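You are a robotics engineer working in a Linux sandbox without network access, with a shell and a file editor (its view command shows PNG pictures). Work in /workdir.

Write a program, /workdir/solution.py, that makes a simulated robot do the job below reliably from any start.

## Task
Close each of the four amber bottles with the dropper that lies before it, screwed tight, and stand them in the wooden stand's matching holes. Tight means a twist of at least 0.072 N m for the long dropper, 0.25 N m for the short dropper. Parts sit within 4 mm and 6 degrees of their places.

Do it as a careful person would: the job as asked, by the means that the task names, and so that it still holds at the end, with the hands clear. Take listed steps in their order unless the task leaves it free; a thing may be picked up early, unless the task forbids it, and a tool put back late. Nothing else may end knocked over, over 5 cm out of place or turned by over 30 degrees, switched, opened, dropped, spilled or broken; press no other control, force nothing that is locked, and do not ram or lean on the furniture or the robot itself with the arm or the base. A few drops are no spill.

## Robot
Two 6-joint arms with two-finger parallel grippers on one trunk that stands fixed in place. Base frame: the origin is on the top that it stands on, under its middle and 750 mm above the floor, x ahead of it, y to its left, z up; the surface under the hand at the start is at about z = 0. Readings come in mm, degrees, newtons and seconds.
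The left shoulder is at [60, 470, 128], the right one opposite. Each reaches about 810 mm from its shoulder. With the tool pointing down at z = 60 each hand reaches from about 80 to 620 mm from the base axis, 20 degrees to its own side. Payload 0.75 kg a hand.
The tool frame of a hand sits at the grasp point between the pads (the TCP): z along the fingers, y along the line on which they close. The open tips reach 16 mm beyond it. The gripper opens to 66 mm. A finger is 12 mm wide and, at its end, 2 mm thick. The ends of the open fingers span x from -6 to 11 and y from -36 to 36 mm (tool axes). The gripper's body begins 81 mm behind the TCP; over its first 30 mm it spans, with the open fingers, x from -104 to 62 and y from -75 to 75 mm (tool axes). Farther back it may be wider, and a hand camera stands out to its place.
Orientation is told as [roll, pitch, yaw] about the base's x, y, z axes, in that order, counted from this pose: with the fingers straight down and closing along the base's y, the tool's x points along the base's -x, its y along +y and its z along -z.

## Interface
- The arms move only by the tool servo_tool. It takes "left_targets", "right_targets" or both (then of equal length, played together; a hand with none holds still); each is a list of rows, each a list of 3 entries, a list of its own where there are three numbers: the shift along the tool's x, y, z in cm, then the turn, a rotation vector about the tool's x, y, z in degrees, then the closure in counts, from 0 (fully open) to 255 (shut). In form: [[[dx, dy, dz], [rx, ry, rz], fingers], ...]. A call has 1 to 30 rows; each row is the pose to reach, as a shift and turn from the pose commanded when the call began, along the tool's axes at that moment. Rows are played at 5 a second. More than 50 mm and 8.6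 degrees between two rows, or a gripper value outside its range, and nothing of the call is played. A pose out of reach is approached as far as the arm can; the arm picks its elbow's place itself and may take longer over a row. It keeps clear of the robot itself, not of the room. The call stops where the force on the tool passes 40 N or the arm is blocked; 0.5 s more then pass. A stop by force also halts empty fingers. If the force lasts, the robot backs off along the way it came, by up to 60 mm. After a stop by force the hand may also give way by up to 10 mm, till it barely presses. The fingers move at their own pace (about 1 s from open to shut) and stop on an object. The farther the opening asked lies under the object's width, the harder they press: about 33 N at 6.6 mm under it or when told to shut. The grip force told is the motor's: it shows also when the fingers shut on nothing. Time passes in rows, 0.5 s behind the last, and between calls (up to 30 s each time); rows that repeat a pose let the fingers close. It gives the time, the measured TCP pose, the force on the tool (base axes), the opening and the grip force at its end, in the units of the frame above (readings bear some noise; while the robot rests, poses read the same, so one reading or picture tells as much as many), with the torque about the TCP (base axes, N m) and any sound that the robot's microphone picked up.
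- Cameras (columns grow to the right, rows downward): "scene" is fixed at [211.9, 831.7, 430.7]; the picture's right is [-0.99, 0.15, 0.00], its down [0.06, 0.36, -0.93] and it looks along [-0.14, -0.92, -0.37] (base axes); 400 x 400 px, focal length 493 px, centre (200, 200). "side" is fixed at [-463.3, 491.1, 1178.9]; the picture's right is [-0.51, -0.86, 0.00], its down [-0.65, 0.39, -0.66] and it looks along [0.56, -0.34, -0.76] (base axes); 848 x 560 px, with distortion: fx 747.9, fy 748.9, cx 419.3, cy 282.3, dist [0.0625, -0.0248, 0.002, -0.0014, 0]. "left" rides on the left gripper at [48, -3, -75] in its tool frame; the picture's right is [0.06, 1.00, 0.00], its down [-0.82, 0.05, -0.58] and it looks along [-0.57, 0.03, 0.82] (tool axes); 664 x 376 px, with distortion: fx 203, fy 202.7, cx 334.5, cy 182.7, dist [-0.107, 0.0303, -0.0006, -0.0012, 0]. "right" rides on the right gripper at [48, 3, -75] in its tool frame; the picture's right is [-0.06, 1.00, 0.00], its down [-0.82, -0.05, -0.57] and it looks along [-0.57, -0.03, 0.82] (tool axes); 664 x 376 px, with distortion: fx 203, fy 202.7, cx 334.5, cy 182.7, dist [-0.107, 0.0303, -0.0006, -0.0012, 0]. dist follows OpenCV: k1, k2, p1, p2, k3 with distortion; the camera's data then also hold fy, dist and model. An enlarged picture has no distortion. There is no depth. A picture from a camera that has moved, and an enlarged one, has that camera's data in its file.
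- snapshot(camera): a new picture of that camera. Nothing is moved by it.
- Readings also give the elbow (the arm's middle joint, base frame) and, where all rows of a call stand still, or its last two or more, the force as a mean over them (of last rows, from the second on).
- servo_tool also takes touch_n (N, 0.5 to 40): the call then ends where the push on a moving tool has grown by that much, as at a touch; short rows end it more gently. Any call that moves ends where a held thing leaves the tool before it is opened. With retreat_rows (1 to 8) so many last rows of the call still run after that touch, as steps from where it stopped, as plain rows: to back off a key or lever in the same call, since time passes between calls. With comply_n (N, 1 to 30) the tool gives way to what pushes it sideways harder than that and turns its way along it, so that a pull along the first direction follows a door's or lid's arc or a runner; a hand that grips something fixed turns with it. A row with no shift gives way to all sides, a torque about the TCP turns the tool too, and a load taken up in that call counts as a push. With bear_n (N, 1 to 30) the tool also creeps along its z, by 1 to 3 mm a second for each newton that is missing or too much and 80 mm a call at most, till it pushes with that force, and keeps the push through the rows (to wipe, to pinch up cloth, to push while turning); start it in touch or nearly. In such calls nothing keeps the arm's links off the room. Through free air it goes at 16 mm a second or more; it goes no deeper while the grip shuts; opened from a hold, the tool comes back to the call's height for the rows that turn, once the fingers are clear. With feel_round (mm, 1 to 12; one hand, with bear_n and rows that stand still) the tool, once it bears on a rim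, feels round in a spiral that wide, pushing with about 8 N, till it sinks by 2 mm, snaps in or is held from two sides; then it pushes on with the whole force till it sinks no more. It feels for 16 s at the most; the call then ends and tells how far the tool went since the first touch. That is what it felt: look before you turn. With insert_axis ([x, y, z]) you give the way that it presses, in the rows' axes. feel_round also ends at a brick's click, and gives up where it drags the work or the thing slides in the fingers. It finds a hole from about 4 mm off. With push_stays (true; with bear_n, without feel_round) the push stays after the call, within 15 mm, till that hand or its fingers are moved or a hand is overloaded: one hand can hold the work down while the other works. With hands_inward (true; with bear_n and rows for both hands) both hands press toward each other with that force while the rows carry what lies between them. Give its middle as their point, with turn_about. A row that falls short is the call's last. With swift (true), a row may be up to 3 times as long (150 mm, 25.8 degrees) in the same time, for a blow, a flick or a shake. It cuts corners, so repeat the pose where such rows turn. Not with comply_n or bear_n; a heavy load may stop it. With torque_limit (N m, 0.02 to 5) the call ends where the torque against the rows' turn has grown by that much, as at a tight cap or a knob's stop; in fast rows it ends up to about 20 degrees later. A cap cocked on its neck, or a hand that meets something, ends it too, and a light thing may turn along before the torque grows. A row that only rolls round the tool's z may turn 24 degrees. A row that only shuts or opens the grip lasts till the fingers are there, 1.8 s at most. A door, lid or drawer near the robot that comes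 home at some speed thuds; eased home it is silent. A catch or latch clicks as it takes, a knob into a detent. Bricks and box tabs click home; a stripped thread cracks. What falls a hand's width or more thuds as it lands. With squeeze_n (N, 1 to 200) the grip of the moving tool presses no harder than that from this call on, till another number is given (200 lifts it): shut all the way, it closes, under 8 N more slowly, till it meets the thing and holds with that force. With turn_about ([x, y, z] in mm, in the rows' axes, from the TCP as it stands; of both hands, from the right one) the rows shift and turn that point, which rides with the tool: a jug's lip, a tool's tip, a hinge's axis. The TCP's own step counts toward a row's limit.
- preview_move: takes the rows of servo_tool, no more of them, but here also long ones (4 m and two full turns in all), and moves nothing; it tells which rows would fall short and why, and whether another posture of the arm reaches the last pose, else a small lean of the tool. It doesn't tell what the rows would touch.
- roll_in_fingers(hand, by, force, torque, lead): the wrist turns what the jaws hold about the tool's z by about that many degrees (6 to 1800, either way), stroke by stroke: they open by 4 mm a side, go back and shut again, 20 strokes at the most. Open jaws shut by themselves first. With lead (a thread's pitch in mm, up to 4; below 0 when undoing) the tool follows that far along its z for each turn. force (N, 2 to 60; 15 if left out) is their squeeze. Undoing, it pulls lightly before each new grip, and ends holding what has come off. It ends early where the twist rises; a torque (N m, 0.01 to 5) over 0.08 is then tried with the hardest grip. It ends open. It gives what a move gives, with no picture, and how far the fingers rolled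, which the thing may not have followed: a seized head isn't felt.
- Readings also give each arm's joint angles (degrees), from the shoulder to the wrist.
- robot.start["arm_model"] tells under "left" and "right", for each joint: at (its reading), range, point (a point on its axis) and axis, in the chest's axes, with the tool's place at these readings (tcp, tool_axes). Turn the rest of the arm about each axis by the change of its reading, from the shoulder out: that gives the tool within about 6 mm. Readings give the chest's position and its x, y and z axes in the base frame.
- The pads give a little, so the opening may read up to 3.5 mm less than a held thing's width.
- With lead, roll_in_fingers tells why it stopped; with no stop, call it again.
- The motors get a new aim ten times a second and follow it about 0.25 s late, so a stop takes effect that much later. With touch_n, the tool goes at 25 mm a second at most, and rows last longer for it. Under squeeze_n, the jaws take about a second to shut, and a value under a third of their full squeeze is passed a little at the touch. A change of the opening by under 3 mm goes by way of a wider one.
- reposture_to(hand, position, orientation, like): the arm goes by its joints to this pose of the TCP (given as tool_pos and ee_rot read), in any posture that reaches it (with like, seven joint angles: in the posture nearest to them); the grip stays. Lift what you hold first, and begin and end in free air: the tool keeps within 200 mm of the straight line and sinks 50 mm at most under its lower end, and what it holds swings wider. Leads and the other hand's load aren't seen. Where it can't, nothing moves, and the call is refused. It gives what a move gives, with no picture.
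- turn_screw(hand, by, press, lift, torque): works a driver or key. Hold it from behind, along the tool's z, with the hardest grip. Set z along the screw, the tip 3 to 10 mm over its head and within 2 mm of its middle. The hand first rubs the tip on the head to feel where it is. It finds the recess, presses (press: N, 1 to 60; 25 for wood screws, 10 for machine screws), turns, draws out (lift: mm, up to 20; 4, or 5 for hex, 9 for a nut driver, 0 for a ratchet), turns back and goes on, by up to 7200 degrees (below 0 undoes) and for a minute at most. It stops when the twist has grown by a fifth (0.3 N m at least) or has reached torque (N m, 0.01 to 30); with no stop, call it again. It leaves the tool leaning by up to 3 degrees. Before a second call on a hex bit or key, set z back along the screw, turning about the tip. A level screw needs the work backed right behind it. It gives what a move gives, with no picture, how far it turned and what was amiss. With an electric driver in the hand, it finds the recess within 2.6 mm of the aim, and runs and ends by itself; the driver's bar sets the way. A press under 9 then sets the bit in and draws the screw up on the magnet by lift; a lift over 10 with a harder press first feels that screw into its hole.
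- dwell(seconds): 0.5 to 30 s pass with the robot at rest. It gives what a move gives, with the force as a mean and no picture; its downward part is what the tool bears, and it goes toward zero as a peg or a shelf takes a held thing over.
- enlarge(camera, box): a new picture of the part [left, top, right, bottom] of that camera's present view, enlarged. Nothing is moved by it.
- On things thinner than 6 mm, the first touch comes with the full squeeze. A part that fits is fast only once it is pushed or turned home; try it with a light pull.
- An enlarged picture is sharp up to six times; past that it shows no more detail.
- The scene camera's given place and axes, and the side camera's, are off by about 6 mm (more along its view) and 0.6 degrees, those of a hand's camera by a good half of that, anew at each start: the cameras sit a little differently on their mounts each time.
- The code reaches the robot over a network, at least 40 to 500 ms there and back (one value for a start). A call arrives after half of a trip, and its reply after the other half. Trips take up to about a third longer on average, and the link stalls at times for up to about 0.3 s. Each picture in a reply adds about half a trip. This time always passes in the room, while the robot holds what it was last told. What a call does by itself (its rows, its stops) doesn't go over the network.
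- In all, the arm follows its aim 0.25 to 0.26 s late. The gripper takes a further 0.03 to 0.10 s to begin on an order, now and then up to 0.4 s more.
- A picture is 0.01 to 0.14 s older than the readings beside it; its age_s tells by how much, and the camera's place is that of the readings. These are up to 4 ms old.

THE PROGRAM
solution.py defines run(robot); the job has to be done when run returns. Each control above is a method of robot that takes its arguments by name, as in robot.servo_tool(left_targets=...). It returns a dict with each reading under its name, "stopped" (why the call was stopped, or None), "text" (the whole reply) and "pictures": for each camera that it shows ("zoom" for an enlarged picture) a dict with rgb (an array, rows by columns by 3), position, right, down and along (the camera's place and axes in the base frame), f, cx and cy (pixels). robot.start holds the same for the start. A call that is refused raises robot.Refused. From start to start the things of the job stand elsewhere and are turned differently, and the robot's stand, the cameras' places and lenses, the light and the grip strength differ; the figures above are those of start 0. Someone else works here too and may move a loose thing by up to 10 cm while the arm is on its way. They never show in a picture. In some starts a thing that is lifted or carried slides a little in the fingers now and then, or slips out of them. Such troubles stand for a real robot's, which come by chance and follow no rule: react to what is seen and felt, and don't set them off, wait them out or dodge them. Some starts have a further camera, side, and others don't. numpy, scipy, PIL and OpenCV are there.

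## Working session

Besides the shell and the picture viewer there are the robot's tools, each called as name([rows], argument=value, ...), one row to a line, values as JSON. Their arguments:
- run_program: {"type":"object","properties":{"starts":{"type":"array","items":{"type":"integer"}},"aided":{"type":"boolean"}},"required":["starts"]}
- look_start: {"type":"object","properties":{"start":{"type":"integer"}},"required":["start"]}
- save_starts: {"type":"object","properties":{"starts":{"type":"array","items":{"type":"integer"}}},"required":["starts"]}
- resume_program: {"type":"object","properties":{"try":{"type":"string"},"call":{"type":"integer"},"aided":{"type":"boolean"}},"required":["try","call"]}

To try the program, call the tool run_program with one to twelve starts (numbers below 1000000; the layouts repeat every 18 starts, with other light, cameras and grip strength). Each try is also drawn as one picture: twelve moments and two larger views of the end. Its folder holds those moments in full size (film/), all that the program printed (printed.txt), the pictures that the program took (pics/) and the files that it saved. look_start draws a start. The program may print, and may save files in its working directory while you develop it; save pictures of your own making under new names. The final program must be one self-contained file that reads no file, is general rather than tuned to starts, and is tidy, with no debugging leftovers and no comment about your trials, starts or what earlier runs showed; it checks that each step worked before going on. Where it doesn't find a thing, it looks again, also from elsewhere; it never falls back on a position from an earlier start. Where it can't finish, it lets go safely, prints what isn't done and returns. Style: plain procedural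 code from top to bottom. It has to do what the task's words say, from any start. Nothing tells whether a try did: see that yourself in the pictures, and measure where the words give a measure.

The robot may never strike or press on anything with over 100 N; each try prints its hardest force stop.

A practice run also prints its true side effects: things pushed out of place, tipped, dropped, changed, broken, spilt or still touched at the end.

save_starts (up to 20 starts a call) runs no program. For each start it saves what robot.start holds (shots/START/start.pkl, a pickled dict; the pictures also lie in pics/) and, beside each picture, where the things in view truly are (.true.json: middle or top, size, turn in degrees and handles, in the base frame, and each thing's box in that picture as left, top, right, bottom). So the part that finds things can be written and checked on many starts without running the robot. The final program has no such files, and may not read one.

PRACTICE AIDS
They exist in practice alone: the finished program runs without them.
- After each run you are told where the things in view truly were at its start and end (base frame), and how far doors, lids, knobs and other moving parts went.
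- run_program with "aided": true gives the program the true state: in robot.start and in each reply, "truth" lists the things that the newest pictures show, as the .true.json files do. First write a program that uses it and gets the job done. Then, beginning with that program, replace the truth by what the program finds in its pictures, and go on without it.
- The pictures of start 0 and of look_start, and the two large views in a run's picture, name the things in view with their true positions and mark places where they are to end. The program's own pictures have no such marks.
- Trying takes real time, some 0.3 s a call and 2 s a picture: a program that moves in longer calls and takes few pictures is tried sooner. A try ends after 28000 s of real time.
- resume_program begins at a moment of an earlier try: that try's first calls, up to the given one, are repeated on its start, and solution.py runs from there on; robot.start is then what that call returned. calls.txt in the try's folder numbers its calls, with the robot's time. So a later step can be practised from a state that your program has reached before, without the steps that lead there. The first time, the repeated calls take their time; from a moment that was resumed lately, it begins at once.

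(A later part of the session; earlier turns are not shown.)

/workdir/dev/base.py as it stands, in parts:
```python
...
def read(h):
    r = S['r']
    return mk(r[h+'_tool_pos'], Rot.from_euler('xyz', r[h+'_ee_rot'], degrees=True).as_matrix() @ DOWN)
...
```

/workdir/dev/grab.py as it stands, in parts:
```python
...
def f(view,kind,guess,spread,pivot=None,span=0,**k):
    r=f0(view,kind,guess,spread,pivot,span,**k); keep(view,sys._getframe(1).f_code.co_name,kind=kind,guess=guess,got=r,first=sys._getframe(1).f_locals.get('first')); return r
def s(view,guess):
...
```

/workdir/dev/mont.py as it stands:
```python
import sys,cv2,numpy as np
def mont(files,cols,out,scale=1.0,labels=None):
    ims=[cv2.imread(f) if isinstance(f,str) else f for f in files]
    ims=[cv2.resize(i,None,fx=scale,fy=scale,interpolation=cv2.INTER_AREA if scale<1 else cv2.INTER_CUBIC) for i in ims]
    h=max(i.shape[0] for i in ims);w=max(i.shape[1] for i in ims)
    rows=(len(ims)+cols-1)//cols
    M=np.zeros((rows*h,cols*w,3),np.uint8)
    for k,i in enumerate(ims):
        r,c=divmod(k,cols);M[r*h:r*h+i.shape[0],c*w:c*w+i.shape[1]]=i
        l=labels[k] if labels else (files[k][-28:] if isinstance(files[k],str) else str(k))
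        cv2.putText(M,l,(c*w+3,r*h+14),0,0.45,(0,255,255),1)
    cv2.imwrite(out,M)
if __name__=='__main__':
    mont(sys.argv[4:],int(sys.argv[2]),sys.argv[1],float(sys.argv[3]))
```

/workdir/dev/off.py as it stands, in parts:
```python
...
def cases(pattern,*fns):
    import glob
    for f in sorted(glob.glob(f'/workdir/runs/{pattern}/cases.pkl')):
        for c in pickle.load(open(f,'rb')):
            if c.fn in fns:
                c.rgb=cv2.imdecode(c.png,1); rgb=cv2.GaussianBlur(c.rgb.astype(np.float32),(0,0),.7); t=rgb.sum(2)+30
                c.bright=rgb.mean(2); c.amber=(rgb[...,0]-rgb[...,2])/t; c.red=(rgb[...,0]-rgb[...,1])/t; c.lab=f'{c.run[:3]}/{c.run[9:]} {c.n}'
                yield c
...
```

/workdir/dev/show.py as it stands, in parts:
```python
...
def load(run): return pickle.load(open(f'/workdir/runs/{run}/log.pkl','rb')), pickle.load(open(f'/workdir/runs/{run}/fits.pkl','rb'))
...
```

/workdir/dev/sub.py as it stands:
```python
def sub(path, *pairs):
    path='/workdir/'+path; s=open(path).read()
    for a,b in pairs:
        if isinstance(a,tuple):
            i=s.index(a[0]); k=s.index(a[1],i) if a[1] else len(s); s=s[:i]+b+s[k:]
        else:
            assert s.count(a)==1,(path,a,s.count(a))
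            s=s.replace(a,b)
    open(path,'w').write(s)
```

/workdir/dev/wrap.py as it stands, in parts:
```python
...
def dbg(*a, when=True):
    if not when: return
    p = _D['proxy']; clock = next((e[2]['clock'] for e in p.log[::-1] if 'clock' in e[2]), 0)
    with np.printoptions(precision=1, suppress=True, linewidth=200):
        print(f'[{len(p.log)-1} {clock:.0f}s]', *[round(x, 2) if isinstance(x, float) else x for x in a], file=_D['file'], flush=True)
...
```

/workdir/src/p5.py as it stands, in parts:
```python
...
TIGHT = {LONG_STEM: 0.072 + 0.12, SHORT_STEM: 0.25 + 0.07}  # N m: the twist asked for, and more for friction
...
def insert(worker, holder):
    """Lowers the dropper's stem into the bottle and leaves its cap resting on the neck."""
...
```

```bash
cd /workdir && python3 - <<'E'
import pickle,numpy as np,glob
np.set_printoptions(precision=1,suppress=True,linewidth=200)
log=pickle.load(open('runs/012_start36/log.pkl','rb'))
for n in list(range(79,84))+list(range(211,223)):
    name,kw,r=log[n]
    if name!='servo_tool': continue
    a='left' if n<100 else 'right'
    T=[t for t in r.get('truth',[]) if t['name']=='large dropper bottle']
    print(n,len(kw.get(a+'_targets',[])),r['clock'],r[a+'_tool_pos'],r[a+'_gripper_width'],r[a+'_grasp_force'],r[a+'_contact_force'],T and (T[0]['centre'],T[0]['tilt']))
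print(log[81][2]['text'][:500])
E
python3 dev/show.py 012_start36 195,207,216,218,228,230 3 .75
```

```text
79 3 146.0 [60.6, 200.5, 116.7] 38.1 0.1 [-0.5, -5.0, 0.8] ([65.0, 204.0, 56.0], 0)
80 2 147.4 [60.2, 201.0, 116.9] 16.6 32.9 [0.8, -6.3, 1.4] ([65.0, 204.0, 56.0], 0)
81 7 149.5 [59.6, 200.9, 200.6] 0.0 26.0 [-0.8, -0.3, 0.3] ([65.0, 202.0, 56.0], 0)
82 5 151.2 [59.6, 200.8, 200.6] 0.0 26.0 [-0.3, -0.3, 0.2] ([65.0, 202.0, 56.0], 0)
83 2 152.8 [59.4, 200.8, 200.6] 37.9 0.0 [-0.9, -0.5, 0.7] ([65.0, 202.0, 56.0], 0)
211 3 366.3 [229.0, -9.1, 115.4] 37.9 0.1 [-1.5, -3.9, 0.0] ([231.0, -16.0, 56.0], 0)
212 2 367.7 [229.2, -8.7, 115.2] 20.4 33.1 [-3.5, -7.9, -0.4] ([231.0, -16.0, 56.0], 0)
213 7 369.7 [228.9, -8.0, 195.5] 10.1 33.3 [-2.8, -6.7, -4.6] ([230.0, -16.0, 111.0], 1)
214 12 372.8 [349.6, -284.8, 191.2] 10.1 32.8 [6.1, 5.5, 0.8] ([349.0, -289.0, 105.0], 2)
215 3 374.0 [350.3, -281.4, 193.2] 10.1 32.5 [-3.7, -2.1, -2.8] ([350.0, -287.0, 107.0], 1)
217 4 376.0 [352.5, -276.4, 165.6] 10.1 33.4 [2.3, 0.6, 12.9] ([352.0, -282.0, 79.0], 2)
219 4 378.1 [357.3, -272.6, 165.6] 10.5 32.9 [1.0, 0.1, 35.6] ([355.0, -280.0, 80.0], 3)
220 3 379.3 [351.9, -274.8, 155.4] 10.6 33.2 [-1.8, -0.7, 4.3] ([352.0, -281.0, 79.0], 1)
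221 0 380.9 [351.8, -274.6, 155.5] 10.6 33.4 [0.1, -0.3, 2.3] ([352.0, -281.0, 79.0], 1)
222 0 382.0 [351.8, -274.6, 155.5] 10.6 32.7 [-0.5, 0.2, 1.7] ([352.0, -281.0, 79.0], 1)
clock: 149.5
left_tool_pos: [59.6, 200.9, 200.6]
left_ee_rot: [-1.7, -0.6, -81.9]
left_contact_force: [-0.8, -0.3, 0.3]
left_mean force: [-0.07, -1.59, -3.59]
left_torque: [0.19, -0.06, 0.0]
left_gripper_width: 0.0
left_grasp_force: 26.0
left_joint angles: [88.8, -17.2, 0.0, 113.3, 1.7, 83.2, 6.7]
left_elbow: [58.8, 501.8, 433.1]
right_tool_pos: [253.9, -395.5, 259.6]
right_ee_rot: [0.8, -1.9, 16.8]
right_contact_force: [2.3, 1.7, 1.8]
right_mean force: [2.01, 0.97, 1.25]
right_torque: [-0.1, 0.
```

View /workdir/pics/m1.png

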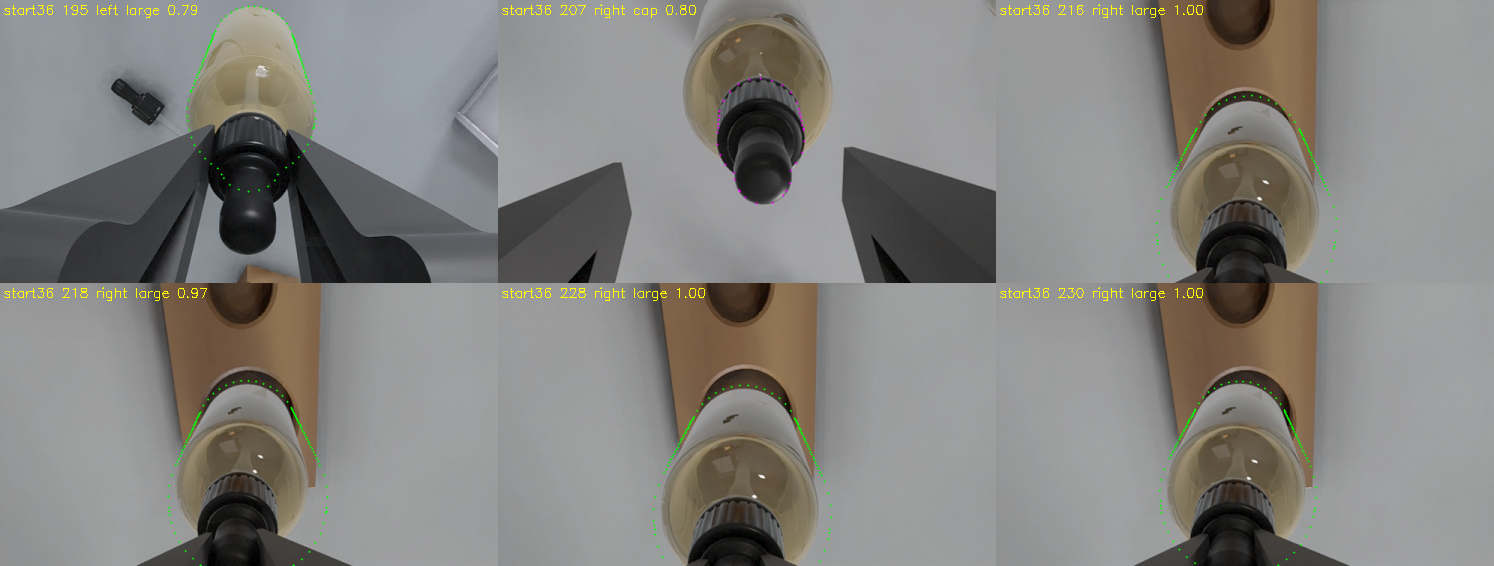

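```bash
cd /workdir && cat > dev/slides.py <<'E'
# slides.py PREFIX: how far held things moved in the fingers (needs aided runs)
import pickle,numpy as np,glob,sys
from scipy.spatial.transform import Rotation as R
np.set_printoptions(precision=0,suppress=True,linewidth=200)
for f in sorted(glob.glob(f'/workdir/runs/{sys.argv[1]}*/log.pkl')):
    log=pickle.load(open(f,'rb')); last={}
    for n,(name,kw,r) in enumerate(log):
        if name!='servo_tool' or not r.get('truth'): continue
        for a in ('left','right'):
            if r[a+'_grasp_force']<20: last.pop(a,None); continue
            p=np.array(r[a+'_tool_pos']); A=R.from_euler('xyz',r[a+'_ee_rot'],degrees=True).as_matrix()@np.diag([-1,1,-1]); w=r[a+'_gripper_width']
            T={(t['name'],t['size'][2]):t for t in sorted(r['truth'],key=lambda t:-np.linalg.norm(t['centre']-p)) if 'dropper' in t['name'] and np.linalg.norm(t['centre']-p)<95}
            now={k:A.T@(t['centre']-p) for k,t in T.items()}
            if a in last:
                k=min(last[a][0],key=lambda k:np.linalg.norm(last[a][0][k])+20*('bottle' not in k[0] and abs(A[2,0])>.5 and A[2,0]<0),default=None)
                if k in now:
                    d=now[k]-last[a][0][k]; turn=np.degrees(R.from_matrix(last[a][2].T@A).magnitude())
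                    if abs(w-last[a][1])>1.6 or np.linalg.norm(d)>(4 if turn<25 else 9): print(f[14:-8],n,a,k[0],d,'width',last[a][1],w,'turn',round(turn),'z',round(p[2]),'tilt',T[k]['tilt'])
                elif abs(w-last[a][1])>1.6: print(f[14:-8],n,a,'?','width',last[a][1],w)
            last[a]=(now,w,A)
E
python3 dev/slides.py 012 | cut -c1-140 > /tmp/sl.txt; wc -l /tmp/sl.txt; head -70 /tmp/sl.txt
```

```text
118 /tmp/sl.txt
012_start21 110 left long dropper [-8. -5.  1.] width 20.6 20.6 turn 135 z 302 tilt 40
012_start21 433 left short dropper [-6. -7.  4.] width 20.2 20.2 turn 135 z 267 tilt 40
012_start21 589 left squat dropper bottle [-2. -4.  1.] width 24.6 24.6 turn 3 z 216 tilt 3
012_start21 608 left squat dropper bottle [ 2.  5. -1.] width 24.5 24.5 turn 2 z 156 tilt 1
012_start24 92 right large dropper bottle [ 4. -2. -1.] width 39.0 39.0 turn 3 z 219 tilt 3
012_start24 110 right large dropper bottle [-3.  3.  1.] width 39.0 39.0 turn 2 z 144 tilt 1
012_start24 249 right slim dropper bottle [ 4. -3. -0.] width 20.1 20.1 turn 4 z 222 tilt 4
012_start24 264 right slim dropper bottle [-3.  4.  0.] width 20.0 20.0 turn 3 z 152 tilt 1
012_start24 418 right squat dropper bottle [ 3. -3. -0.] width 23.9 23.9 turn 5 z 219 tilt 3
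012_start24 436 right squat dropper bottle [-3.  3. -0.] width 23.6 23.6 turn 2 z 154 tilt 2
012_start24 553 right short dropper [ 3.  4. -0.] width 19.9 19.9 turn 22 z 227 tilt 2
012_start24 706 right short dropper [10.  5. -1.] width 19.9 19.9 turn 92 z 230 tilt 1
012_start27 622 left squat dropper bottle [ 4.  3. -1.] width 25.1 25.1 turn 3 z 223 tilt 2
012_start27 640 left squat dropper bottle [-4. -3.  2.] width 25.1 25.1 turn 1 z 156 tilt 1
012_start29 92 right large dropper bottle [1. 5. 0.] width 38.7 39.0 turn 2 z 212 tilt 1
012_start29 108 right large dropper bottle [-0. -5.  1.] width 38.7 38.7 turn 4 z 140 tilt 2
012_start29 201 right long dropper [-4.  1.  1.] width 20.2 20.2 turn 19 z 192 tilt 1
012_start29 241 right slim dropper bottle [ 1.  4. -1.] width 21.7 21.4 turn 3 z 214 tilt 3
012_start29 256 right slim dropper bottle [-0. -5. -0.] width 21.3 21.3 turn 2 z 145 tilt 0
012_start29 407 right squat dropper bottle [ 1.  4. -0.] width 24.5 24.5 turn 3 z 214 tilt 3
012_start29 422 right squat dropper bottle [-1. -5. -0.] width 24.4 24.4 turn 1 z 148 tilt 1
012_start29 545 right short dropper [-5.  1.  2.] width 20.2 20.2 turn 19 z 227 tilt 2
012_start29 593 right squat dropper bottle [0. 5. 0.] width 25.0 25.0 turn 3 z 215 tilt 3
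012_start29 612 right squat dropper bottle [-1. -5.  1.] width 24.9 24.9 turn 2 z 146 tilt 1
012_start29 720 right short dropper [-5. -0.  1.] width 20.5 20.5 turn 18 z 229 tilt 2
012_start30 96 right large dropper bottle [-2.  5.  0.] width 38.4 38.4 turn 3 z 214 tilt 1
012_start30 112 right large dropper bottle [ 2. -5. -1.] width 38.4 38.4 turn 3 z 146 tilt 2
012_start30 202 right long dropper [-4. -3.  1.] width 20.1 20.1 turn 12 z 187 tilt 2
012_start30 341 right squat dropper bottle [-3.  6. -1.] width 24.7 24.6 turn 3 z 213 tilt 3
012_start30 356 right squat dropper bottle [ 2. -7. -0.] width 24.6 24.6 turn 2 z 146 tilt 1
012_start30 467 right short dropper [-4. -4.  2.] width 20.3 20.3 turn 12 z 228 tilt 2
012_start30 526 right short dropper [-8. 10.  5.] width 20.2 20.2 turn 135 z 268 tilt 40
012_start30 596 right short dropper [-9.  2.  2.] width 20.3 20.3 turn 91 z 226 tilt 1
012_start32 88 left large dropper bottle [-6. -8. -0.] width 16.1 16.1 turn 59 z 200 tilt 1
012_start32 98 right large dropper bottle [-6.  4. -2.] width 38.8 38.8 turn 1 z 211 tilt 3
012_start32 107 left long dropper [ 1.  5. -1.] width 20.2 20.2 turn 2 z 104 tilt 86
012_start32 110 left long dropper [-3. -7. -2.] width 20.2 20.2 turn 15 z 255 tilt 84
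012_start32 111 left long dropper [ 5. 22. -9.] width 20.2 20.2 turn 134 z 278 tilt 40
012_start32 112 left long dropper [14.  1.  2.] width 20.2 20.2 turn 47 z 314 tilt 1
012_start32 113 right large dropper bottle [ 8. -4.  2.] width 38.8 38.3 turn 3 z 145 tilt 2
012_start32 120 left long dropper [-3.  3. -1.] width 20.2 20.2 turn 1 z 219 tilt 2
012_start32 207 right long dropper [-6.  5. -5.] width 19.9 19.9 turn 15 z 192 tilt 1
012_start32 239 left slim dropper bottle [-2.  4.  0.] width 16.1 16.0 turn 2 z 132 tilt 1
012_start32 252 right slim dropper bottle [-7.  5. -3.] width 20.9 20.9 turn 2 z 212 tilt 2
012_start32 262 left short dropper [-3.  3. -0.] width 20.0 20.0 turn 1 z 105 tilt 91
012_start32 266 left short dropper [  2.  23. -14.] width 20.0 20.0 turn 132 z 243 tilt 39
012_start32 267 left short dropper [15.  4.  2.] width 20.0 20.0 turn 48 z 262 tilt 1
012_start32 268 right slim dropper bottle [ 7. -5.  2.] width 20.8 20.8 turn 2 z 148 tilt 1
012_start32 362 right short dropper [-5.  5. -4.] width 20.2 20.2 turn 14 z 231 tilt 2
012_start32 405 right squat dropper bottle [-7.  4. -2.] width 23.9 24.1 turn 3 z 213 tilt 5
012_start32 415 left short dropper [-3.  4.  1.] width 20.2 20.2 turn 1 z 100 tilt 90
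012_start32 418 left short dropper [-2.  7.  3.] width 20.2 20.2 turn 21 z 258 tilt 70
012_start32 419 left short dropper [  3.  20. -11.] width 20.2 20.2 turn 133 z 246 tilt 35
012_start32 420 left short dropper [13.  3.  0.] width 20.2 20.2 turn 48 z 263 tilt 2
012_start32 421 right squat dropper bottle [ 7. -5.  2.] width 24.1 24.1 turn 1 z 147 tilt 2
012_start32 524 left short dropper [ 4. -6.  1.] width 20.1 20.1 turn 3 z 295 tilt 2
012_start32 526 right squat dropper bottle [-7.  5. -2.] width 24.1 24.1 turn 2 z 213 tilt 4
012_start32 529 right squat dropper bottle [ 7. -5.  2.] width 24.1 24.1 turn 2 z 148 tilt 1
012_start32 675 right short dropper [-7.  4. -6.] width 20.3 20.3 turn 12 z 228 tilt 2
012_start32 719 left squat dropper bottle [ 6. 10.  1.] width 25.4 25.4 turn 6 z 234 tilt 4
012_start32 732 right short dropper [ 3.  3. -1.] width 19.9 19.9 turn 13 z 264 tilt 91
012_start32 733 right short dropper [-2. 13.  5.] width 19.9 19.9 turn 136 z 267 tilt 39
012_start32 735 left squat dropper bottle [ -7. -10.  -0.] width 25.4 25.4 turn 3 z 162 tilt 2
012_start35 107 left long dropper [ 8.  8. -2.] width 20.4 20.4 turn 135 z 283 tilt 40
012_start35 117 left long dropper [-1.  4. -0.] width 20.4 20.4 turn 0 z 220 tilt 2
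012_start35 252 left short dropper [ 6. 11. -5.] width 20.1 20.1 turn 134 z 247 tilt 40
012_start35 400 left squat dropper bottle [ 4.  6. -0.] width 24.6 24.6 turn 5 z 226 tilt 3
012_start35 415 left squat dropper bottle [-4. -6.  0.] width 24.6 24.6 turn 2 z 159 tilt 2
012_start35 528 left squat dropper bottle [3. 6. 1.] width 24.8 24.6 turn 5 z 226 tilt 3
012_start35 546 left squat dropper bottle [-4. -6. -0.] width 24.6 24.6 turn 2 z 158 tilt 1
```

```bash
cd /workdir && python3 - <<'E'
import sys; sys.path.insert(0,'dev')
from sub import sub
sub('dev/slides.py',("np.linalg.norm(d)>(4 if turn<25 else 9)","(abs((A@d)[2])>3.5 and turn<100)"))
E
python3 dev/slides.py 012 | cut -c1-140 | grep -v 'start32.*turn 1[2-5] '; python3 dev/slides.py 011 | cut -c1-140 | head -20; sed -n '/over lip/,/TROUBLE/p' runs/012_start32/dbg.txt | grep -B45 TROUBLE | grep -v ' touch ' | cut -c1-120 | tail -34
```

```text
012_start21 111 left long dropper [-5.  2. -1.] width 20.6 20.6 turn 48 z 340 tilt 1
012_start21 434 left short dropper [-6.  1. -2.] width 20.2 20.2 turn 47 z 285 tilt 1
012_start24 92 right large dropper bottle [ 4. -2. -1.] width 39.0 39.0 turn 3 z 219 tilt 3
012_start24 249 right slim dropper bottle [ 4. -3. -0.] width 20.1 20.1 turn 4 z 222 tilt 4
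012_start27 110 left long dropper [ 4. -2.  2.] width 20.3 20.3 turn 48 z 326 tilt 1
012_start27 301 left short dropper [ 4. -0.  1.] width 20.3 20.3 turn 48 z 271 tilt 0
012_start27 622 left squat dropper bottle [ 4.  3. -1.] width 25.1 25.1 turn 3 z 223 tilt 2
012_start27 640 left squat dropper bottle [-4. -3.  2.] width 25.1 25.1 turn 1 z 156 tilt 1
012_start30 85 left large dropper bottle [-0.  1.  4.] width 15.9 15.9 turn 22 z 198 tilt 0
012_start30 527 right short dropper [-6. -1. -1.] width 20.2 20.2 turn 48 z 282 tilt 1
012_start32 98 right large dropper bottle [-6.  4. -2.] width 38.8 38.8 turn 1 z 211 tilt 3
012_start32 112 left long dropper [14.  1.  2.] width 20.2 20.2 turn 47 z 314 tilt 1
012_start32 113 right large dropper bottle [ 8. -4.  2.] width 38.8 38.3 turn 3 z 145 tilt 2
012_start32 243 left slim dropper bottle [-1.  8.  4.] width 16.0 16.0 turn 39 z 199 tilt 1
012_start32 252 right slim dropper bottle [-7.  5. -3.] width 20.9 20.9 turn 2 z 212 tilt 2
012_start32 267 left short dropper [15.  4.  2.] width 20.0 20.0 turn 48 z 262 tilt 1
012_start32 268 right slim dropper bottle [ 7. -5.  2.] width 20.8 20.8 turn 2 z 148 tilt 1
012_start32 405 right squat dropper bottle [-7.  4. -2.] width 23.9 24.1 turn 3 z 213 tilt 5
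012_start32 420 left short dropper [13.  3.  0.] width 20.2 20.2 turn 48 z 263 tilt 2
012_start32 421 right squat dropper bottle [ 7. -5.  2.] width 24.1 24.1 turn 1 z 147 tilt 2
012_start32 526 right squat dropper bottle [-7.  5. -2.] width 24.1 24.1 turn 2 z 213 tilt 4
012_start32 529 right squat dropper bottle [ 7. -5.  2.] width 24.1 24.1 turn 2 z 148 tilt 1
012_start32 719 left squat dropper bottle [ 6. 10.  1.] width 25.4 25.4 turn 6 z 234 tilt 4
012_start32 734 right short dropper [-8.  2. -1.] width 19.9 19.9 turn 48 z 280 tilt 2
012_start32 735 left squat dropper bottle [ -7. -10.  -0.] width 25.4 25.4 turn 3 z 162 tilt 2
012_start32 830 right short dropper [-3.  6. -4.] width 20.1 20.1 turn 92 z 230 tilt 1
012_start35 108 left long dropper [ 7. -2.  1.] width 20.4 20.4 turn 48 z 319 tilt 0
012_start35 253 left short dropper [ 8. -1.  2.] width 20.1 20.1 turn 48 z 265 tilt 1
012_start35 400 left squat dropper bottle [ 4.  6. -0.] width 24.6 24.6 turn 5 z 226 tilt 3
012_start35 415 left squat dropper bottle [-4. -6.  0.] width 24.6 24.6 turn 2 z 159 tilt 2
012_start35 546 left squat dropper bottle [-4. -6. -0.] width 24.6 24.6 turn 2 z 158 tilt 1
012_start36 81 left ? width 16.6 0.0
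012_start36 115 right large dropper bottle [ 4. -1. -0.] width 38.3 38.3 turn 1 z 218 tilt 1
012_start36 213 right long dropper [ 1.  0. 25.] width 20.4 10.1 turn 1 z 196 tilt 1
012_start36 220 right long dropper [ -2.  -4. -10.] width 10.5 10.6 turn 2 z 155 tilt 1
012_start36 417 right slim dropper bottle [ 4. -0.  1.] width 21.3 21.3 turn 3 z 217 tilt 3
012_start36 583 right squat dropper bottle [4. 0. 2.] width 24.8 24.8 turn 3 z 218 tilt 3
012_start36 599 right squat dropper bottle [-4. -1. -1.] width 24.7 24.7 turn 1 z 158 tilt 2
012_start36 766 right short dropper [7. 6. 2.] width 20.4 20.4 turn 86 z 175 tilt 1
012_start40 100 right large dropper bottle [-5. -4. -1.] width 38.6 38.6 turn 1 z 230 tilt 2
012_start40 117 left long dropper [4. 2. 0.] width 20.3 20.3 turn 47 z 330 tilt 1
012_start40 252 right slim dropper bottle [-4. -4. -0.] width 19.6 19.6 turn 3 z 231 tilt 3
012_start40 270 right slim dropper bottle [3. 4. 1.] width 19.5 19.5 turn 3 z 168 tilt 1
012_start40 429 left short dropper [4. 3. 1.] width 20.5 20.5 turn 48 z 274 tilt 1
012_start40 630 right short dropper [-5. -2.  6.] width 20.2 20.2 turn 36 z 263 tilt 61
012_start40 632 right short dropper [11. -9. -1.] width 20.2 20.2 turn 47 z 280 tilt 0
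012_start43 93 right large dropper bottle [ 4. -4. -2.] width 38.0 38.0 turn 4 z 222 tilt 3
012_start43 108 left long dropper [-4. -2.  0.] width 20.2 20.2 turn 48 z 332 tilt 1
012_start43 109 right large dropper bottle [-4.  4.  2.] width 38.0 38.0 turn 2 z 148 tilt 1
012_start43 238 right slim dropper bottle [ 4. -5. -2.] width 20.0 20.0 turn 5 z 221 tilt 4
012_start43 253 left short dropper [-4. -2.  0.] width 20.2 20.2 turn 48 z 278 tilt 1
012_start43 254 right slim dropper bottle [-5.  3.  1.] width 20.0 20.0 turn 2 z 154 tilt 2
012_start43 409 right squat dropper bottle [ 5. -4. -1.] width 23.8 23.8 turn 5 z 220 tilt 4
012_start43 424 left short dropper [-4. -2. -1.] width 20.1 20.1 turn 48 z 277 tilt 0
012_start43 425 right squat dropper bottle [-4.  4.  1.] width 23.8 23.8 turn 2 z 153 tilt 2
012_start43 579 right short dropper [5. 0. 1.] width 20.1 20.1 turn 49 z 267 tilt 0
012_start49 94 right large dropper bottle [ 8. -4. -1.] width 37.8 37.8 turn 4 z 223 tilt 2
012_start49 111 left long dropper [-4. -1. -1.] width 20.2 20.2 turn 47 z 331 tilt 2
012_start49 112 right large dropper bottle [-8.  4.  1.] width 37.8 37.8 turn 3 z 144 tilt 0
012_start49 252 right slim dropper bottle [ 9. -5. -0.] width 20.3 20.3 turn 3 z 223 tilt 2
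012_start49 268 right slim dropper bottle [-7.  5.  0.] width 20.3 20.3 turn 3 z 149 tilt 1
012_start49 434 right short dropper [6. 5. 1.] width 20.1 20.1 turn 49 z 260 tilt 0
012_start49 583 right short dropper [5. 5. 2.] width 19.4 19.4 turn 49 z 262 tilt 1
011_start13 99 right large dropper bottle [ 6. -4.  0.] width 38.8 38.8 turn 4 z 215 tilt 2
011_start13 114 right large dropper bottle [-7.  4.  0.] width 38.8 38.9 turn 2 z 149 tilt 1
011_start13 219 left long dropper [-8.  1. 14.] width 20.6 19.6 turn 1 z 281 tilt 18
011_start13 222 right large dropper bottle [-6.  5.  1.] width 38.5 38.5 turn 4 z 151 tilt 35
011_start15 112 left long dropper [-9. -6. -1.] width 20.3 20.3 turn 47 z 336 tilt 1
011_start15 183 left long dropper [-3. -0.  1.] width 20.0 20.0 turn 2 z 287 tilt 2
011_start15 378 left short dropper [-9. -6. -2.] width 20.2 20.2 turn 48 z 275 tilt 1
011_start15 596 left short dropper [-9. -5.  1.] width 20.1 20.1 turn 47 z 285 tilt 1
011_start15 639 left short dropper [-4.  1.  0.] width 20.1 20.1 turn 2 z 298 tilt 5
011_start2 707 right short dropper [-8.  3.  0.] width 20.3 20.3 turn 48 z 278 tilt 0
011_start5 110 left long dropper [-7.  4. -2.] width 20.1 20.1 turn 47 z 344 tilt 3
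011_start5 295 left short dropper [-7.  3. -2.] width 19.9 19.8 turn 47 z 286 tilt 0
011_start5 296 right slim dropper bottle [ 3. -7. -0.] width 20.7 20.7 turn 3 z 152 tilt 1
011_start5 470 right squat dropper bottle [-3.  7. -1.] width 25.7 25.7 turn 3 z 202 tilt 3
011_start5 484 left short dropper [-8.  3. -3.] width 20.4 20.4 turn 48 z 286 tilt 1
011_start5 485 right squat dropper bottle [ 3. -6.  0.] width 25.7 25.7 turn 3 z 151 tilt 1
011_start5 656 left squat dropper bottle [-5. -4.  0.] width 25.1 25.1 turn 2 z 207 tilt 4
011_start5 673 right short dropper [-9.  0. -2.] width 20.2 20.2 turn 48 z 287 tilt 1
011_start5 674 left squat dropper bottle [ 6.  5. -1.] width 25.1 25.1 turn 4 z 159 tilt 2
011_start8 349 left short dropper [ 4. -1.  1.] width 20.3 20.3 turn 49 z 265 tilt 2
[424 695s]  stem right 0.74 0.52 [-1.4 -0.8] [ 0.  -0.2  1.3]
[425 695s]  stem left 0.35 1.0 [-4.2 -4.1] [ 0.  -3.2 -5.3]
[425 695s] line up [ 1.4 -5.   0.1] [ 0.8 -4.7  0.1] [-6.7  0.3 -4.1] 49.86 <gap 51.9 xy [ 1. -1.] tilt 2/2 yaw 83>
[428 698s]  stem right 0.74 0.75 [0.8 0.3] [ 0.  -0.5  1.4]
[429 698s]  stem left 0.31 1.0 [ 0.  -0.1] [-0.  -0.1  1.1]
[429 698s] line up [-0.8  0.4  0. ] [-0.3  0.   0. ] [-6.4  0.4 -4.1] 50.66 <gap 51.9 xy [-1.  3.] tilt 3/2 yaw 82>
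[433 703s]  stem right 0.77 0.96 [0.5 0.5] [ 0.  -0.5  1.6]
[434 703s]  stem left 0.28 1.0 [0.2 0.2] [ 0.  -0.1 -0.8]
[434 703s] line up [-0.5  0.5 -0. ] [-0.5  0.4 -0. ] [-5.9  0.2 -4.2] 26.49 <gap 27.9 xy [-1.  3.] tilt 2/2 yaw 82>
[438 708s] over lip [0. 0.] 4.38 <gap 5.9 xy [0. 0.] tilt 2/2 yaw 82>
[441 712s] touched -2.42 <gap -0.1 xy [-1.  1.] tilt 2/1 yaw 82>
[444 716s] over lip [2.8 0. ] 3.55 <gap 4.9 xy [2. 1.] tilt 2/1 yaw 83>
[447 720s] touched -1.85 <gap -0.1 xy [2. 1.] tilt 2/1 yaw 83>
[450 724s] over lip [0. 0.] 3.99 <gap 5.9 xy [-1.  2.] tilt 3/1 yaw 82>
[453 728s] touched -2.38 <gap -0.1 xy [-2.  1.] tilt 3/1 yaw 83>
[456 732s] over lip [-1.8  0. ] 3.33 <gap 4.9 xy [-3.  1.] tilt 3/1 yaw 83>
[459 736s] touched -2.1 <gap -0.1 xy [-2.  1.] tilt 3/1 yaw 83>
[464 743s] over lip [0.  1.8] 3.09 <gap 4.9 xy [0. 3.] tilt 2/1 yaw 83>
[467 747s] touched -2.08 <gap -0.1 xy [0. 3.] tilt 3/1 yaw 83>
[472 753s] over lip [-0.  -1.8] 3.23 <gap 4.9 xy [-1.  1.] tilt 2/1 yaw 83>
[475 757s] touched -4.06 <gap -3.1 xy [-1.  0.] tilt 2/1 yaw 83>
[478 761s] over lip [1.5 0. ] 3.86 <gap 4.9 xy [0. 3.] tilt 3/1 yaw 83>
[481 765s] touched -2.5 <gap -1.1 xy [0. 1.] tilt 3/1 yaw 83>
[484 769s] over lip [-3.2  0. ] 3.49 <gap 4.9 xy [-2.  1.] tilt 2/1 yaw 83>
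[487 773s] touched -1.8 <gap -0.1 xy [-2.  1.] tilt 3/1 yaw 82>
[492 779s] over lip [1.6 2.8] 4.49 <gap 5.9 xy [0. 2.] tilt 3/1 yaw 83>
[496 785s] touched -1.94 <gap -0.1 xy [1. 2.] tilt 2/1 yaw 83>
[501 791s] over lip [ 1.6 -2.8] 3.91 <gap 5.9 xy [-3.  0.] tilt 2/1 yaw 83>
[505 797s] touched -1.77 <gap -0.1 xy [-2.  0.] tilt 2/1 yaw 83>
[510 803s] over lip [-1.6  2.8] 3.49 <gap 5.9 xy [-1.  3.] tilt 3/1 yaw 83>
[513 807s] touched -1.94 <gap -0.1 xy [0. 2.] tilt 3/1 yaw 83>
[518 813s] over lip [-1.6 -2.8] 2.96 <gap 4.9 xy [-3. -1.] tilt 2/1 yaw 83>
[521 817s] touched -1.73 <gap 0.9 xy [-3. -1.] tilt 2/1 yaw 83>
[522 819s] TROUBLE the collar does not go over the neck
```

```bash
cd /workdir && cat > dev/stats.py <<'E'
import re,glob,sys
for f in sorted(glob.glob(f'/workdir/runs/{sys.argv[1]}*/dbg.txt')):
    out=[];n=0
    for l in open(f):
        l=l.strip(); w=l.split()
        if '=====' in l: out.append('|')
        if '] touched' in l: out.append(f'{float(w[3]):.0f}')
        if '] released' in l: out.append('R'+(w[4][:-2] if len(w)>4 else ''))
        if '] stroke' in l: t=w[3]
        if '] TIGHT' in l: out.append(f't{float(t):.0f}')
        if '] down' in l: out.append(f'd{float(w[3]):.0f}')
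        if 'TROUBLE' in l: out.append('!')
    print(f[23:-8],' '.join(out))
E
python3 dev/stats.py 012; grep -h -A3 '] foot' runs/012_start40/dbg.txt runs/012_start49/dbg.txt | grep 'foot\|touch' | cut -c1-120 | head -42
```

```text
21 | -14 R-9 t449 d1 | -10 -0 -10 R-9 t438 d5 | -14 R-9 t433 d2 | -13 R-9 t436 d-1
24 | -14 R-9 t461 d-0 | -12 R-9 t437 ! d0 | -12 R-9 t436 d-1 | -3 -3 -12 R-9 t436 d-2
27 | -2 -3 -4 -4 -5 -14 R-9 t445 d-1 | -14 R-9 t445 d0 | -14 R-9 t432 d1 | -12 R-9 t447 d1
29 | -13 R-9 t457 d0 | 2 -7 R-9 t432 d1 | -13 R-9 t434 d2 | -14 R-9 t437 d2
30 | -16 R-9 t445 d-0 | ! ! ! ! ! | -9 -0 -9 R-9 t433 d1 | -13 R-9 t443 d-0
32 | -13 R-9 t463 d-1 | -12 R-9 t448 d-1 | -2 -2 -2 -2 -2 -4 -2 -2 -2 -2 -2 -2 ! -11 -11 -2 -2 -2 -2 -11 R-9 t435 d-2 | -10 -1 -10 R-9 t436 d-2
35 | -13 R-9 t465 d-0 | -12 R-9 t432 d0 | -11 R-9 t437 d-1 | -11 -2 -2 -2 -2 -3 -11 R-9 t441 d-1
36 | ! -14 R-9 t453 ! d14 d14 d15 ! d15 d14 d15 ! d15 d15 d15 d15 d15 d15 ! | -13 R-9 t433 d-1 | -10 -1 -1 -1 -10 R-10 t444 d-2 | -10 -0 -10 R-9 t449 d0
37 | -14 R-9 t445 d1 | -10 -1 -10 R-9 t429 d4 | -9 0 -9 R-9 t450 d1 | ! -13 R-9 t444 d1
40 | -13 R-9 t461 d-1 | -13 R-9 t439 d-1 | -4 -3 -3 -3 -3 -12 R-9 t433 d-1 | -10 -1 -10 R-9 t437 d-2
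43 | -12 R-9 t448 d-1 | -10 -1 -10 R-9 t449 d-1 | -12 R-9 t433 d-1 | -12 R-9 t436 d-1
49 | -13 R-9 t444 d0 | -11 -2 -11 R-9 t449 d3 | -11 -2 -11 R-10 t440 d-1 | -11 -2 -11 R-9 t440 d0
[210 368s] foot 1.0 [-0.8 -0.5 -0. ] [ 2.  -2.3 67.8] <foot [ 2.  -2.5 68.5] tilt 0>
[212 370s] foot 1.0 [ 0.  -0.1  0. ] [-0.8  0.2 39.8] <foot [-1.  -0.5 40.5] tilt 0>
[216 376s] over hole <foot [ 1.  -1.5 27.5] tilt 0>
[222 385s]  touch [26.3 20.9 15.2  8.8  3.3 -0.9 -0.9]
[223 386s] down -0.88 <foot [ 0.  -1.5  1.5] tilt 1>
[367 622s] foot 1.0 [-0.5 -0.8  0. ] [-1.  -3.  70.9] <foot [-1.  -4.2 71. ] tilt 1>
[369 624s] foot 1.0 [ 0. -0.  0.] [-0.1 -0.3 38.1] <foot [ 0.  -1.2 38. ] tilt 0>
[373 630s] over hole <foot [ 2.  -0.2 26. ] tilt 0>
[379 638s]  touch [25.5 21.2 15.3  9.3  3.6 -0.2 -0.6]
[380 640s] down -0.57 <foot [ 2.  -1.2  0. ] tilt 1>
[578 953s] foot 1.0 [-0.5  0.   0. ] [-1.5  1.2 70.5] <foot [-1.  0. 71.] tilt 1>
[580 955s] foot 1.0 [-0. -0.  0.] [-0.6  0.6 38.3] <foot [ 0.  0. 39.] tilt 1>
[584 961s] over hole <foot [ 2. -1. 26.] tilt 0>
[590 970s]  touch [25.9 18.3 14.2  8.7  2.1 -0.5 -0.9]
[591 971s] down -0.94 <foot [-1.  0.  0.] tilt 1>
[731 1192s] foot 1.0 [ 0.5  0.4 -0. ] [-0.5 -2.5 70.7] <foot [-1. -3. 72.] tilt 1>
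[733 1194s] foot 1.0 [-0. -0.  0.] [-0.5  1.3 38.6] <foot [-1.  1. 40.] tilt 1>
[737 1200s] over hole <foot [ 0. -1. 27.] tilt 1>
[743 1209s]  touch [26.  20.3 13.5  8.8  2.4 -1.6 -1.8]
[210 388s] foot 1.0 [-0.2 -0.1 -0. ] [ 1.2  0.5 68.1] <foot [ 3.  -0.5 68.5] tilt 1>
[212 390s] foot 1.0 [-0.  0.  0.] [ 1.4 -0.5 42.3] <foot [ 2.  -1.5 42.5] tilt 1>
[216 396s] over hole <foot [ 2.  -1.5 25.5] tilt 1>
[222 405s]  touch [25.2 22.5 16.  11.   5.3  0.2  0. ]
[223 406s] down 0.04 <foot [0.68234331 0.51149902 0.5       ] tilt 1>
[380 678s] foot 1.0 [ 0.8  4.  -0. ] [ 2.5  1.7 71.6] <foot [ 2.59510417  1.80353347 68.        ] tilt 1>
[382 680s] foot 1.0 [-0.  0. -0.] [ 0.2  1.4 37.6] <foot [ 0.59510417  1.80353347 34.        ] tilt 1>
[386 686s] over hole <foot [ 0.59510417  0.80353347 22.        ] tilt 1>
[391 694s]  touch [25.4 21.2 15.3  9.9  3.6  3.2]
[392 695s] down 3.24 <foot [0.59510417 0.80353347 0.        ] tilt 0>
[523 913s] foot 1.0 [ 0.5 -0.1  0. ] [ 3.2  0.9 70. ] <foot [ 4.47121497e+00 -4.11223078e-03  7.10000000e+01] tilt 1>
[525 915s] foot 1.0 [ 0. -0.  0.] [ 0.4  0.2 38.1] <foot [ 1.47121497 -1.00411223 39.        ] tilt 1>
[529 921s] over hole <foot [ 1.47121497 -2.00411223 27.        ] tilt 0>
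[535 930s]  touch [26.2 20.8 15.   9.3  3.6 -0.8 -1.3]
[536 932s] down -1.31 <foot [1. 0. 0.] tilt 0>
[678 1168s] foot 1.0 [0.5 0.2 0. ] [ 1.4  1.2 71.3] <foot [ 2.  0. 72.] tilt 1>
[680 1170s] foot 1.0 [0. 0. 0.] [ 0.5  0.1 38.8] <foot [ 1.  0. 38.] tilt 1>
[682 1173s] over hole <foot [ 0.  0. 25.] tilt 1>
[688 1182s]  touch [26.  22.  15.6 10.6  3.8  0.9  0.2]
[689 1184s] down 0.21 <foot [1. 1. 0.] tilt 1>
```

```bash
cd /workdir && cat > dev/moves.py <<'E'
# moves.py RUN SOL : replays and stores each play() call's wanted and reached joints in runs/RUN/moves.pkl, plus cases.pkl
import sys,io,pickle,numpy as np,contextlib
src=open('/workdir/dev/grab.py').read()
hook='''
M=[]; p0=G['play']
def play(arm,path):
    q0,s0,n=arm.read.copy(),arm.side.copy(),len(p.log); fr=sys._getframe(2); who=fr.f_code.co_name+'/'+fr.f_back.f_code.co_name
    p0(arm,path); M.append(S(run=run,n=n,arm=arm.name,who=who,q0=q0,s0=s0,s1=arm.side.copy(),goal=path[-1]-arm.offset,q1=arm.read.copy(),rows=len(path),load=bool(arm.load),err=G['tool'](arm)[:3,3]-G['forward'](arm,path[-1])[:3,3]))
G['play']=play
try:
'''
exec(src.replace('\ntry:\n',hook)); pickle.dump(M,open(f'/workdir/runs/{run}/moves.pkl','wb'))
E
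sed -i 's/keep(view,sys._getframe(1).f_code.co_name,kind=kind/keep(view,sys._getframe(1).f_code.co_name,kind=kind/' dev/grab.py
(time (ls -d runs/012* | xargs -n1 basename | xargs -P2 -I{} python3 dev/moves.py {} sol_012.py)) 2>&1 | tail -16
python3 - <<'E'
import pickle,numpy as np
for s in (40,24,49):
    log=pickle.load(open(f'/workdir/runs/012_start{s}/log.pkl','rb')); last=None
    for n,(name,kw,r) in enumerate(log):
        for t in r.get('truth') or []:
            if 'stand' in t['name']:
                if last is None or np.abs(np.subtract(t['centre'],last)).max()>0.5: print(s,n,t['centre'][:2],end='; ')
                last=t['centre']
    print()
E
```

```text
012_start24 110
012_start21 105
012_start29 104
012_start27 108
012_start30 90
012_start32 113
012_start35 104
012_start36 139
012_start37 109
012_start40 107
012_start43 105
012_start49 102

real	6m56.559s
user	13m25.506s
sys	0m3.004s
40 2 [350.0, -360.0]; 40 222 [351.0, -360.0]; 40 379 [353.0, -359.0]; 40 587 [354.0, -360.0]; 40 588 [354.0, -359.0]; 40 590 [357.0, -359.0]; 40 743 [358.0, -359.0]; 
24 0 [300.0, -360.0]; 24 388 [301.0, -360.0]; 24 566 [302.0, -360.0]; 24 720 [304.0, -360.0]; 
49 1 [400.0, -310.0]; 49 219 [401.0, -309.0]; 49 390 [402.0, -309.0]; 49 391 [402.0, -308.0]; 49 532 [403.0, -308.0]; 49 686 [404.0, -308.0]; 
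```

```bash
cd /workdir && cat > /tmp/m1.py <<'E'
import pickle,glob,numpy as np
import matplotlib; matplotlib.use('Agg')
E
python3 -c "import matplotlib" 2>&1 | tail -1; cat > /tmp/m1.py <<'E'
import pickle,glob,numpy as np,collections
np.set_printoptions(precision=2,suppress=True,linewidth=200)
M=[m for f in sorted(glob.glob('/workdir/runs/012*/moves.pkl')) for m in pickle.load(open(f,'rb'))]
by=collections.defaultdict(list)
for m in M: by[m.who].append(m.err)
for k,v in sorted(by.items()):
    v=np.array(v)
    if len(v)>25: print(f'{k:32}',len(v),'mean',v.mean(0),'sd',v.std(0),'max',np.abs(v).max(0))
S=[m for m in M if m.who.startswith('settle')]
for j in range(6):
    d=np.array([(m.goal-m.q0)[j] for m in S]); got=np.array([(m.q1-m.q0)[j] for m in S]); s0=np.array([m.s0[j] for m in S])
    print('joint',j)
    for name,sel in (('same',(d*s0>0)&(abs(s0)>.9)),('rev',(d*s0<0)&(abs(s0)>.9)),('mid',abs(s0)<=.9)):
        row=[]
        for lo,hi in ((0,.04),(.04,.1),(.1,.2),(.2,.4),(.4,2)):
            k=sel&(abs(d)>lo)&(abs(d)<=hi); e=((got-d)*np.sign(d))[k]
            row.append(f'{k.sum():4d} {e.mean():5.2f}±{e.std():.2f}' if k.sum()>3 else ' '*15)
        print('  ',f'{name:5}',' | '.join(row))
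E
python3 /tmp/m1.py
```

```text
ModuleNotFoundError: No module named 'matplotlib'
come_round/screw                 308 mean [ 0.04  0.04 -1.61] sd [1.   0.93 2.35] max [3.39 3.21 6.71]
come_round/take_back             94 mean [-0.05 -0.18 -0.81] sd [0.78 1.14 2.67] max [1.7  3.49 5.78]
hand_over/next_step              188 mean [ 0.31 -0.28 -1.51] sd [1.19 1.1  1.99] max [3.81 3.52 7.21]
insert/next_step                 224 mean [-0.18  0.01  0.04] sd [0.85 0.97 1.54] max [2.54 3.61 3.81]
pick/next_step                   536 mean [ 0.15 -0.03  0.16] sd [0.94 0.97 4.66] max [ 3.38  3.22 38.23]
present/insert                   48 mean [ 1.66 -0.22 -6.51] sd [1.31 1.62 2.67] max [ 5.12  4.1  11.34]
present/reach_over               47 mean [-0.09 -0.34 -1.26] sd [1.03 1.04 1.92] max [2.29 2.23 5.28]
put_in_stand/next_step           165 mean [-0.24 -0.33 -1.42] sd [1.03 1.11 2.99] max [ 3.85  3.22 16.56]
reach_over/screw                 47 mean [1.3  0.09 0.34] sd [0.85 1.03 0.85] max [3.57 2.33 2.14]
seat/insert                      173 mean [-0.01  0.02 -0.09] sd [0.92 0.84 2.42] max [3.48 2.7  9.07]
see_hole/put_in_stand            111 mean [0.18 0.11 0.58] sd [1.14 0.99 1.28] max [4.06 2.53 4.72]
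set_down/next_step               68 mean [-0.07  0.48 -3.31] sd [0.77 1.2  5.03] max [ 1.99  3.52 11.47]
settle/come_round                388 mean [0.  0.  0.3] sd [0.64 0.62 1.4 ] max [2.12 2.25 4.48]
settle/hand_over                 46 mean [ 0.2   0.06 -0.95] sd [0.61 0.47 1.61] max [1.45 1.1  5.08]
settle/insert                    106 mean [ 0.09  0.06 -0.39] sd [0.61 0.59 0.98] max [1.54 1.7  4.09]
settle/pick                      281 mean [ 0.15 -0.01  0.29] sd [0.79 0.75 3.61] max [ 3.32  2.54 15.13]
settle/put_in_stand              126 mean [ 0.12 -0.03 -0.16] sd [0.63 0.59 1.63] max [1.78 1.44 6.49]
settle/seat                      218 mean [ 0.02 -0.01 -0.21] sd [0.66 0.54 0.82] max [4.09 2.16 2.59]
stand_by/hand_over               47 mean [-1.24 -0.23  0.56] sd [1.34 1.15 1.03] max [4.62 2.28 2.71]
stand_by/insert                  48 mean [-0.35 -0.12 -0.98] sd [0.7  0.55 1.  ] max [1.81 2.67 2.52]
stand_by/next_step               48 mean [ 0.08 -0.13  0.23] sd [0.6  0.48 0.85] max [1.67 1.18 2.72]
survey/find_things               216 mean [-0.04  0.01 -0.73] sd [1.49 1.53 2.18] max [3.8 4.3 7. ]
take_back/next_step              94 mean [ 0.    0.08 -1.91] sd [2.1  1.25 4.23] max [ 4.14  3.81 11.01]
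touch_down/put_in_stand          352 mean [0.15 0.1  0.61] sd [0.68 0.49 2.89] max [3.38 1.75 6.47]
touch_down/seat                  456 mean [ 0.16 -0.02  0.28] sd [0.64 0.49 3.17] max [2.1  1.42 8.07]
touch_down/set_down              149 mean [ 0.11 -0.22  0.84] sd [0.67 0.84 3.3 ] max [2.88 2.42 6.17]
travel/go_see                    105 mean [-0.08 -0.03 -1.53] sd [1.3  1.33 2.36] max [ 3.64  3.12 10.  ]
travel/hand_over                 94 mean [ 0.19  0.28 -1.2 ] sd [1.34 1.26 2.54] max [3.73 4.   8.74]
travel/insert                    95 mean [ 0.1  -0.17 -0.18] sd [1.15 1.21 1.9 ] max [3.74 4.1  5.61]
travel/park                      171 mean [-0.72  0.29  0.16] sd [1.48 1.49 1.81] max [3.84 4.57 6.44]
travel/pick                      136 mean [ 0.04  0.01 -1.28] sd [1.64 1.33 1.98] max [4.32 3.77 7.  ]
travel/put_in_stand              50 mean [-0.91 -1.16 -1.21] sd [1.34 1.42 1.9 ] max [4.43 4.45 6.12]
travel/set_down                  35 mean [-0.24 -0.3   0.75] sd [1.   1.17 2.39] max [2.36 2.72 6.79]
joint 0
   same   136  0.01±0.05 |  176  0.02±0.09 |  169  0.01±0.11 |   71 -0.01±0.16 |    9 -0.20±0.26
   rev     95 -0.04±0.04 |  120 -0.03±0.06 |  136 -0.04±0.10 |   75  0.02±0.13 |    5  0.03±0.08
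   mid     80 -0.01±0.04 |   66 -0.01±0.07 |   20 -0.02±0.12 |    5  0.03±0.08 |                
joint 1
   same    72  0.06±0.10 |   98  0.04±0.11 |  191  0.02±0.14 |  231  0.01±0.17 |  182 -0.16±0.46
   rev     46 -0.04±0.05 |   58 -0.07±0.05 |  104 -0.08±0.15 |  113 -0.13±0.21 |   24  0.02±0.30
   mid     13 -0.01±0.05 |   17 -0.03±0.06 |    5 -0.11±0.04 |                 |    8 -0.17±0.21
joint 2
   same    63  0.08±0.13 |   90  0.06±0.16 |  129  0.07±0.16 |  165  0.06±0.24 |  105 -0.01±0.53
   rev     59 -0.05±0.10 |  106 -0.03±0.12 |  138  0.07±0.21 |  142  0.08±0.23 |   81  0.15±0.29
   mid     25  0.02±0.11 |   33  0.02±0.17 |   13  0.15±0.21 |    4  0.03±0.16 |                
joint 3
   same    84  0.09±0.13 |  123  0.10±0.17 |  107  0.10±0.16 |   78  0.11±0.25 |   15  0.21±0.36
   rev     88 -0.05±0.12 |  110 -0.00±0.13 |  172  0.03±0.16 |  182  0.06±0.18 |   38  0.15±0.29
   mid     62  0.01±0.11 |   52  0.03±0.12 |   38  0.07±0.16 |   16 -0.01±0.16 |                
joint 4
   same    56  0.06±0.12 |   97  0.08±0.16 |  170  0.09±0.20 |  162  0.07±0.22 |   90  0.18±0.23
   rev     65 -0.07±0.14 |   97  0.01±0.19 |  123  0.02±0.20 |  163  0.06±0.23 |   58  0.12±0.20
   mid     18  0.01±0.10 |   14  0.09±0.15 |   19  0.06±0.17 |   16  0.12±0.23 |                
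joint 5
   same    55  0.07±0.17 |  105  0.13±0.18 |  126  0.11±0.20 |  128  0.10±0.23 |   58 -0.02±0.53
   rev     67 -0.08±0.16 |   94  0.02±0.19 |  139  0.03±0.19 |  198  0.08±0.24 |  103  0.23±0.28
   mid     26  0.03±0.13 |   25  0.02±0.10 |   20  0.07±0.19 |   18  0.12±0.19 |                
```

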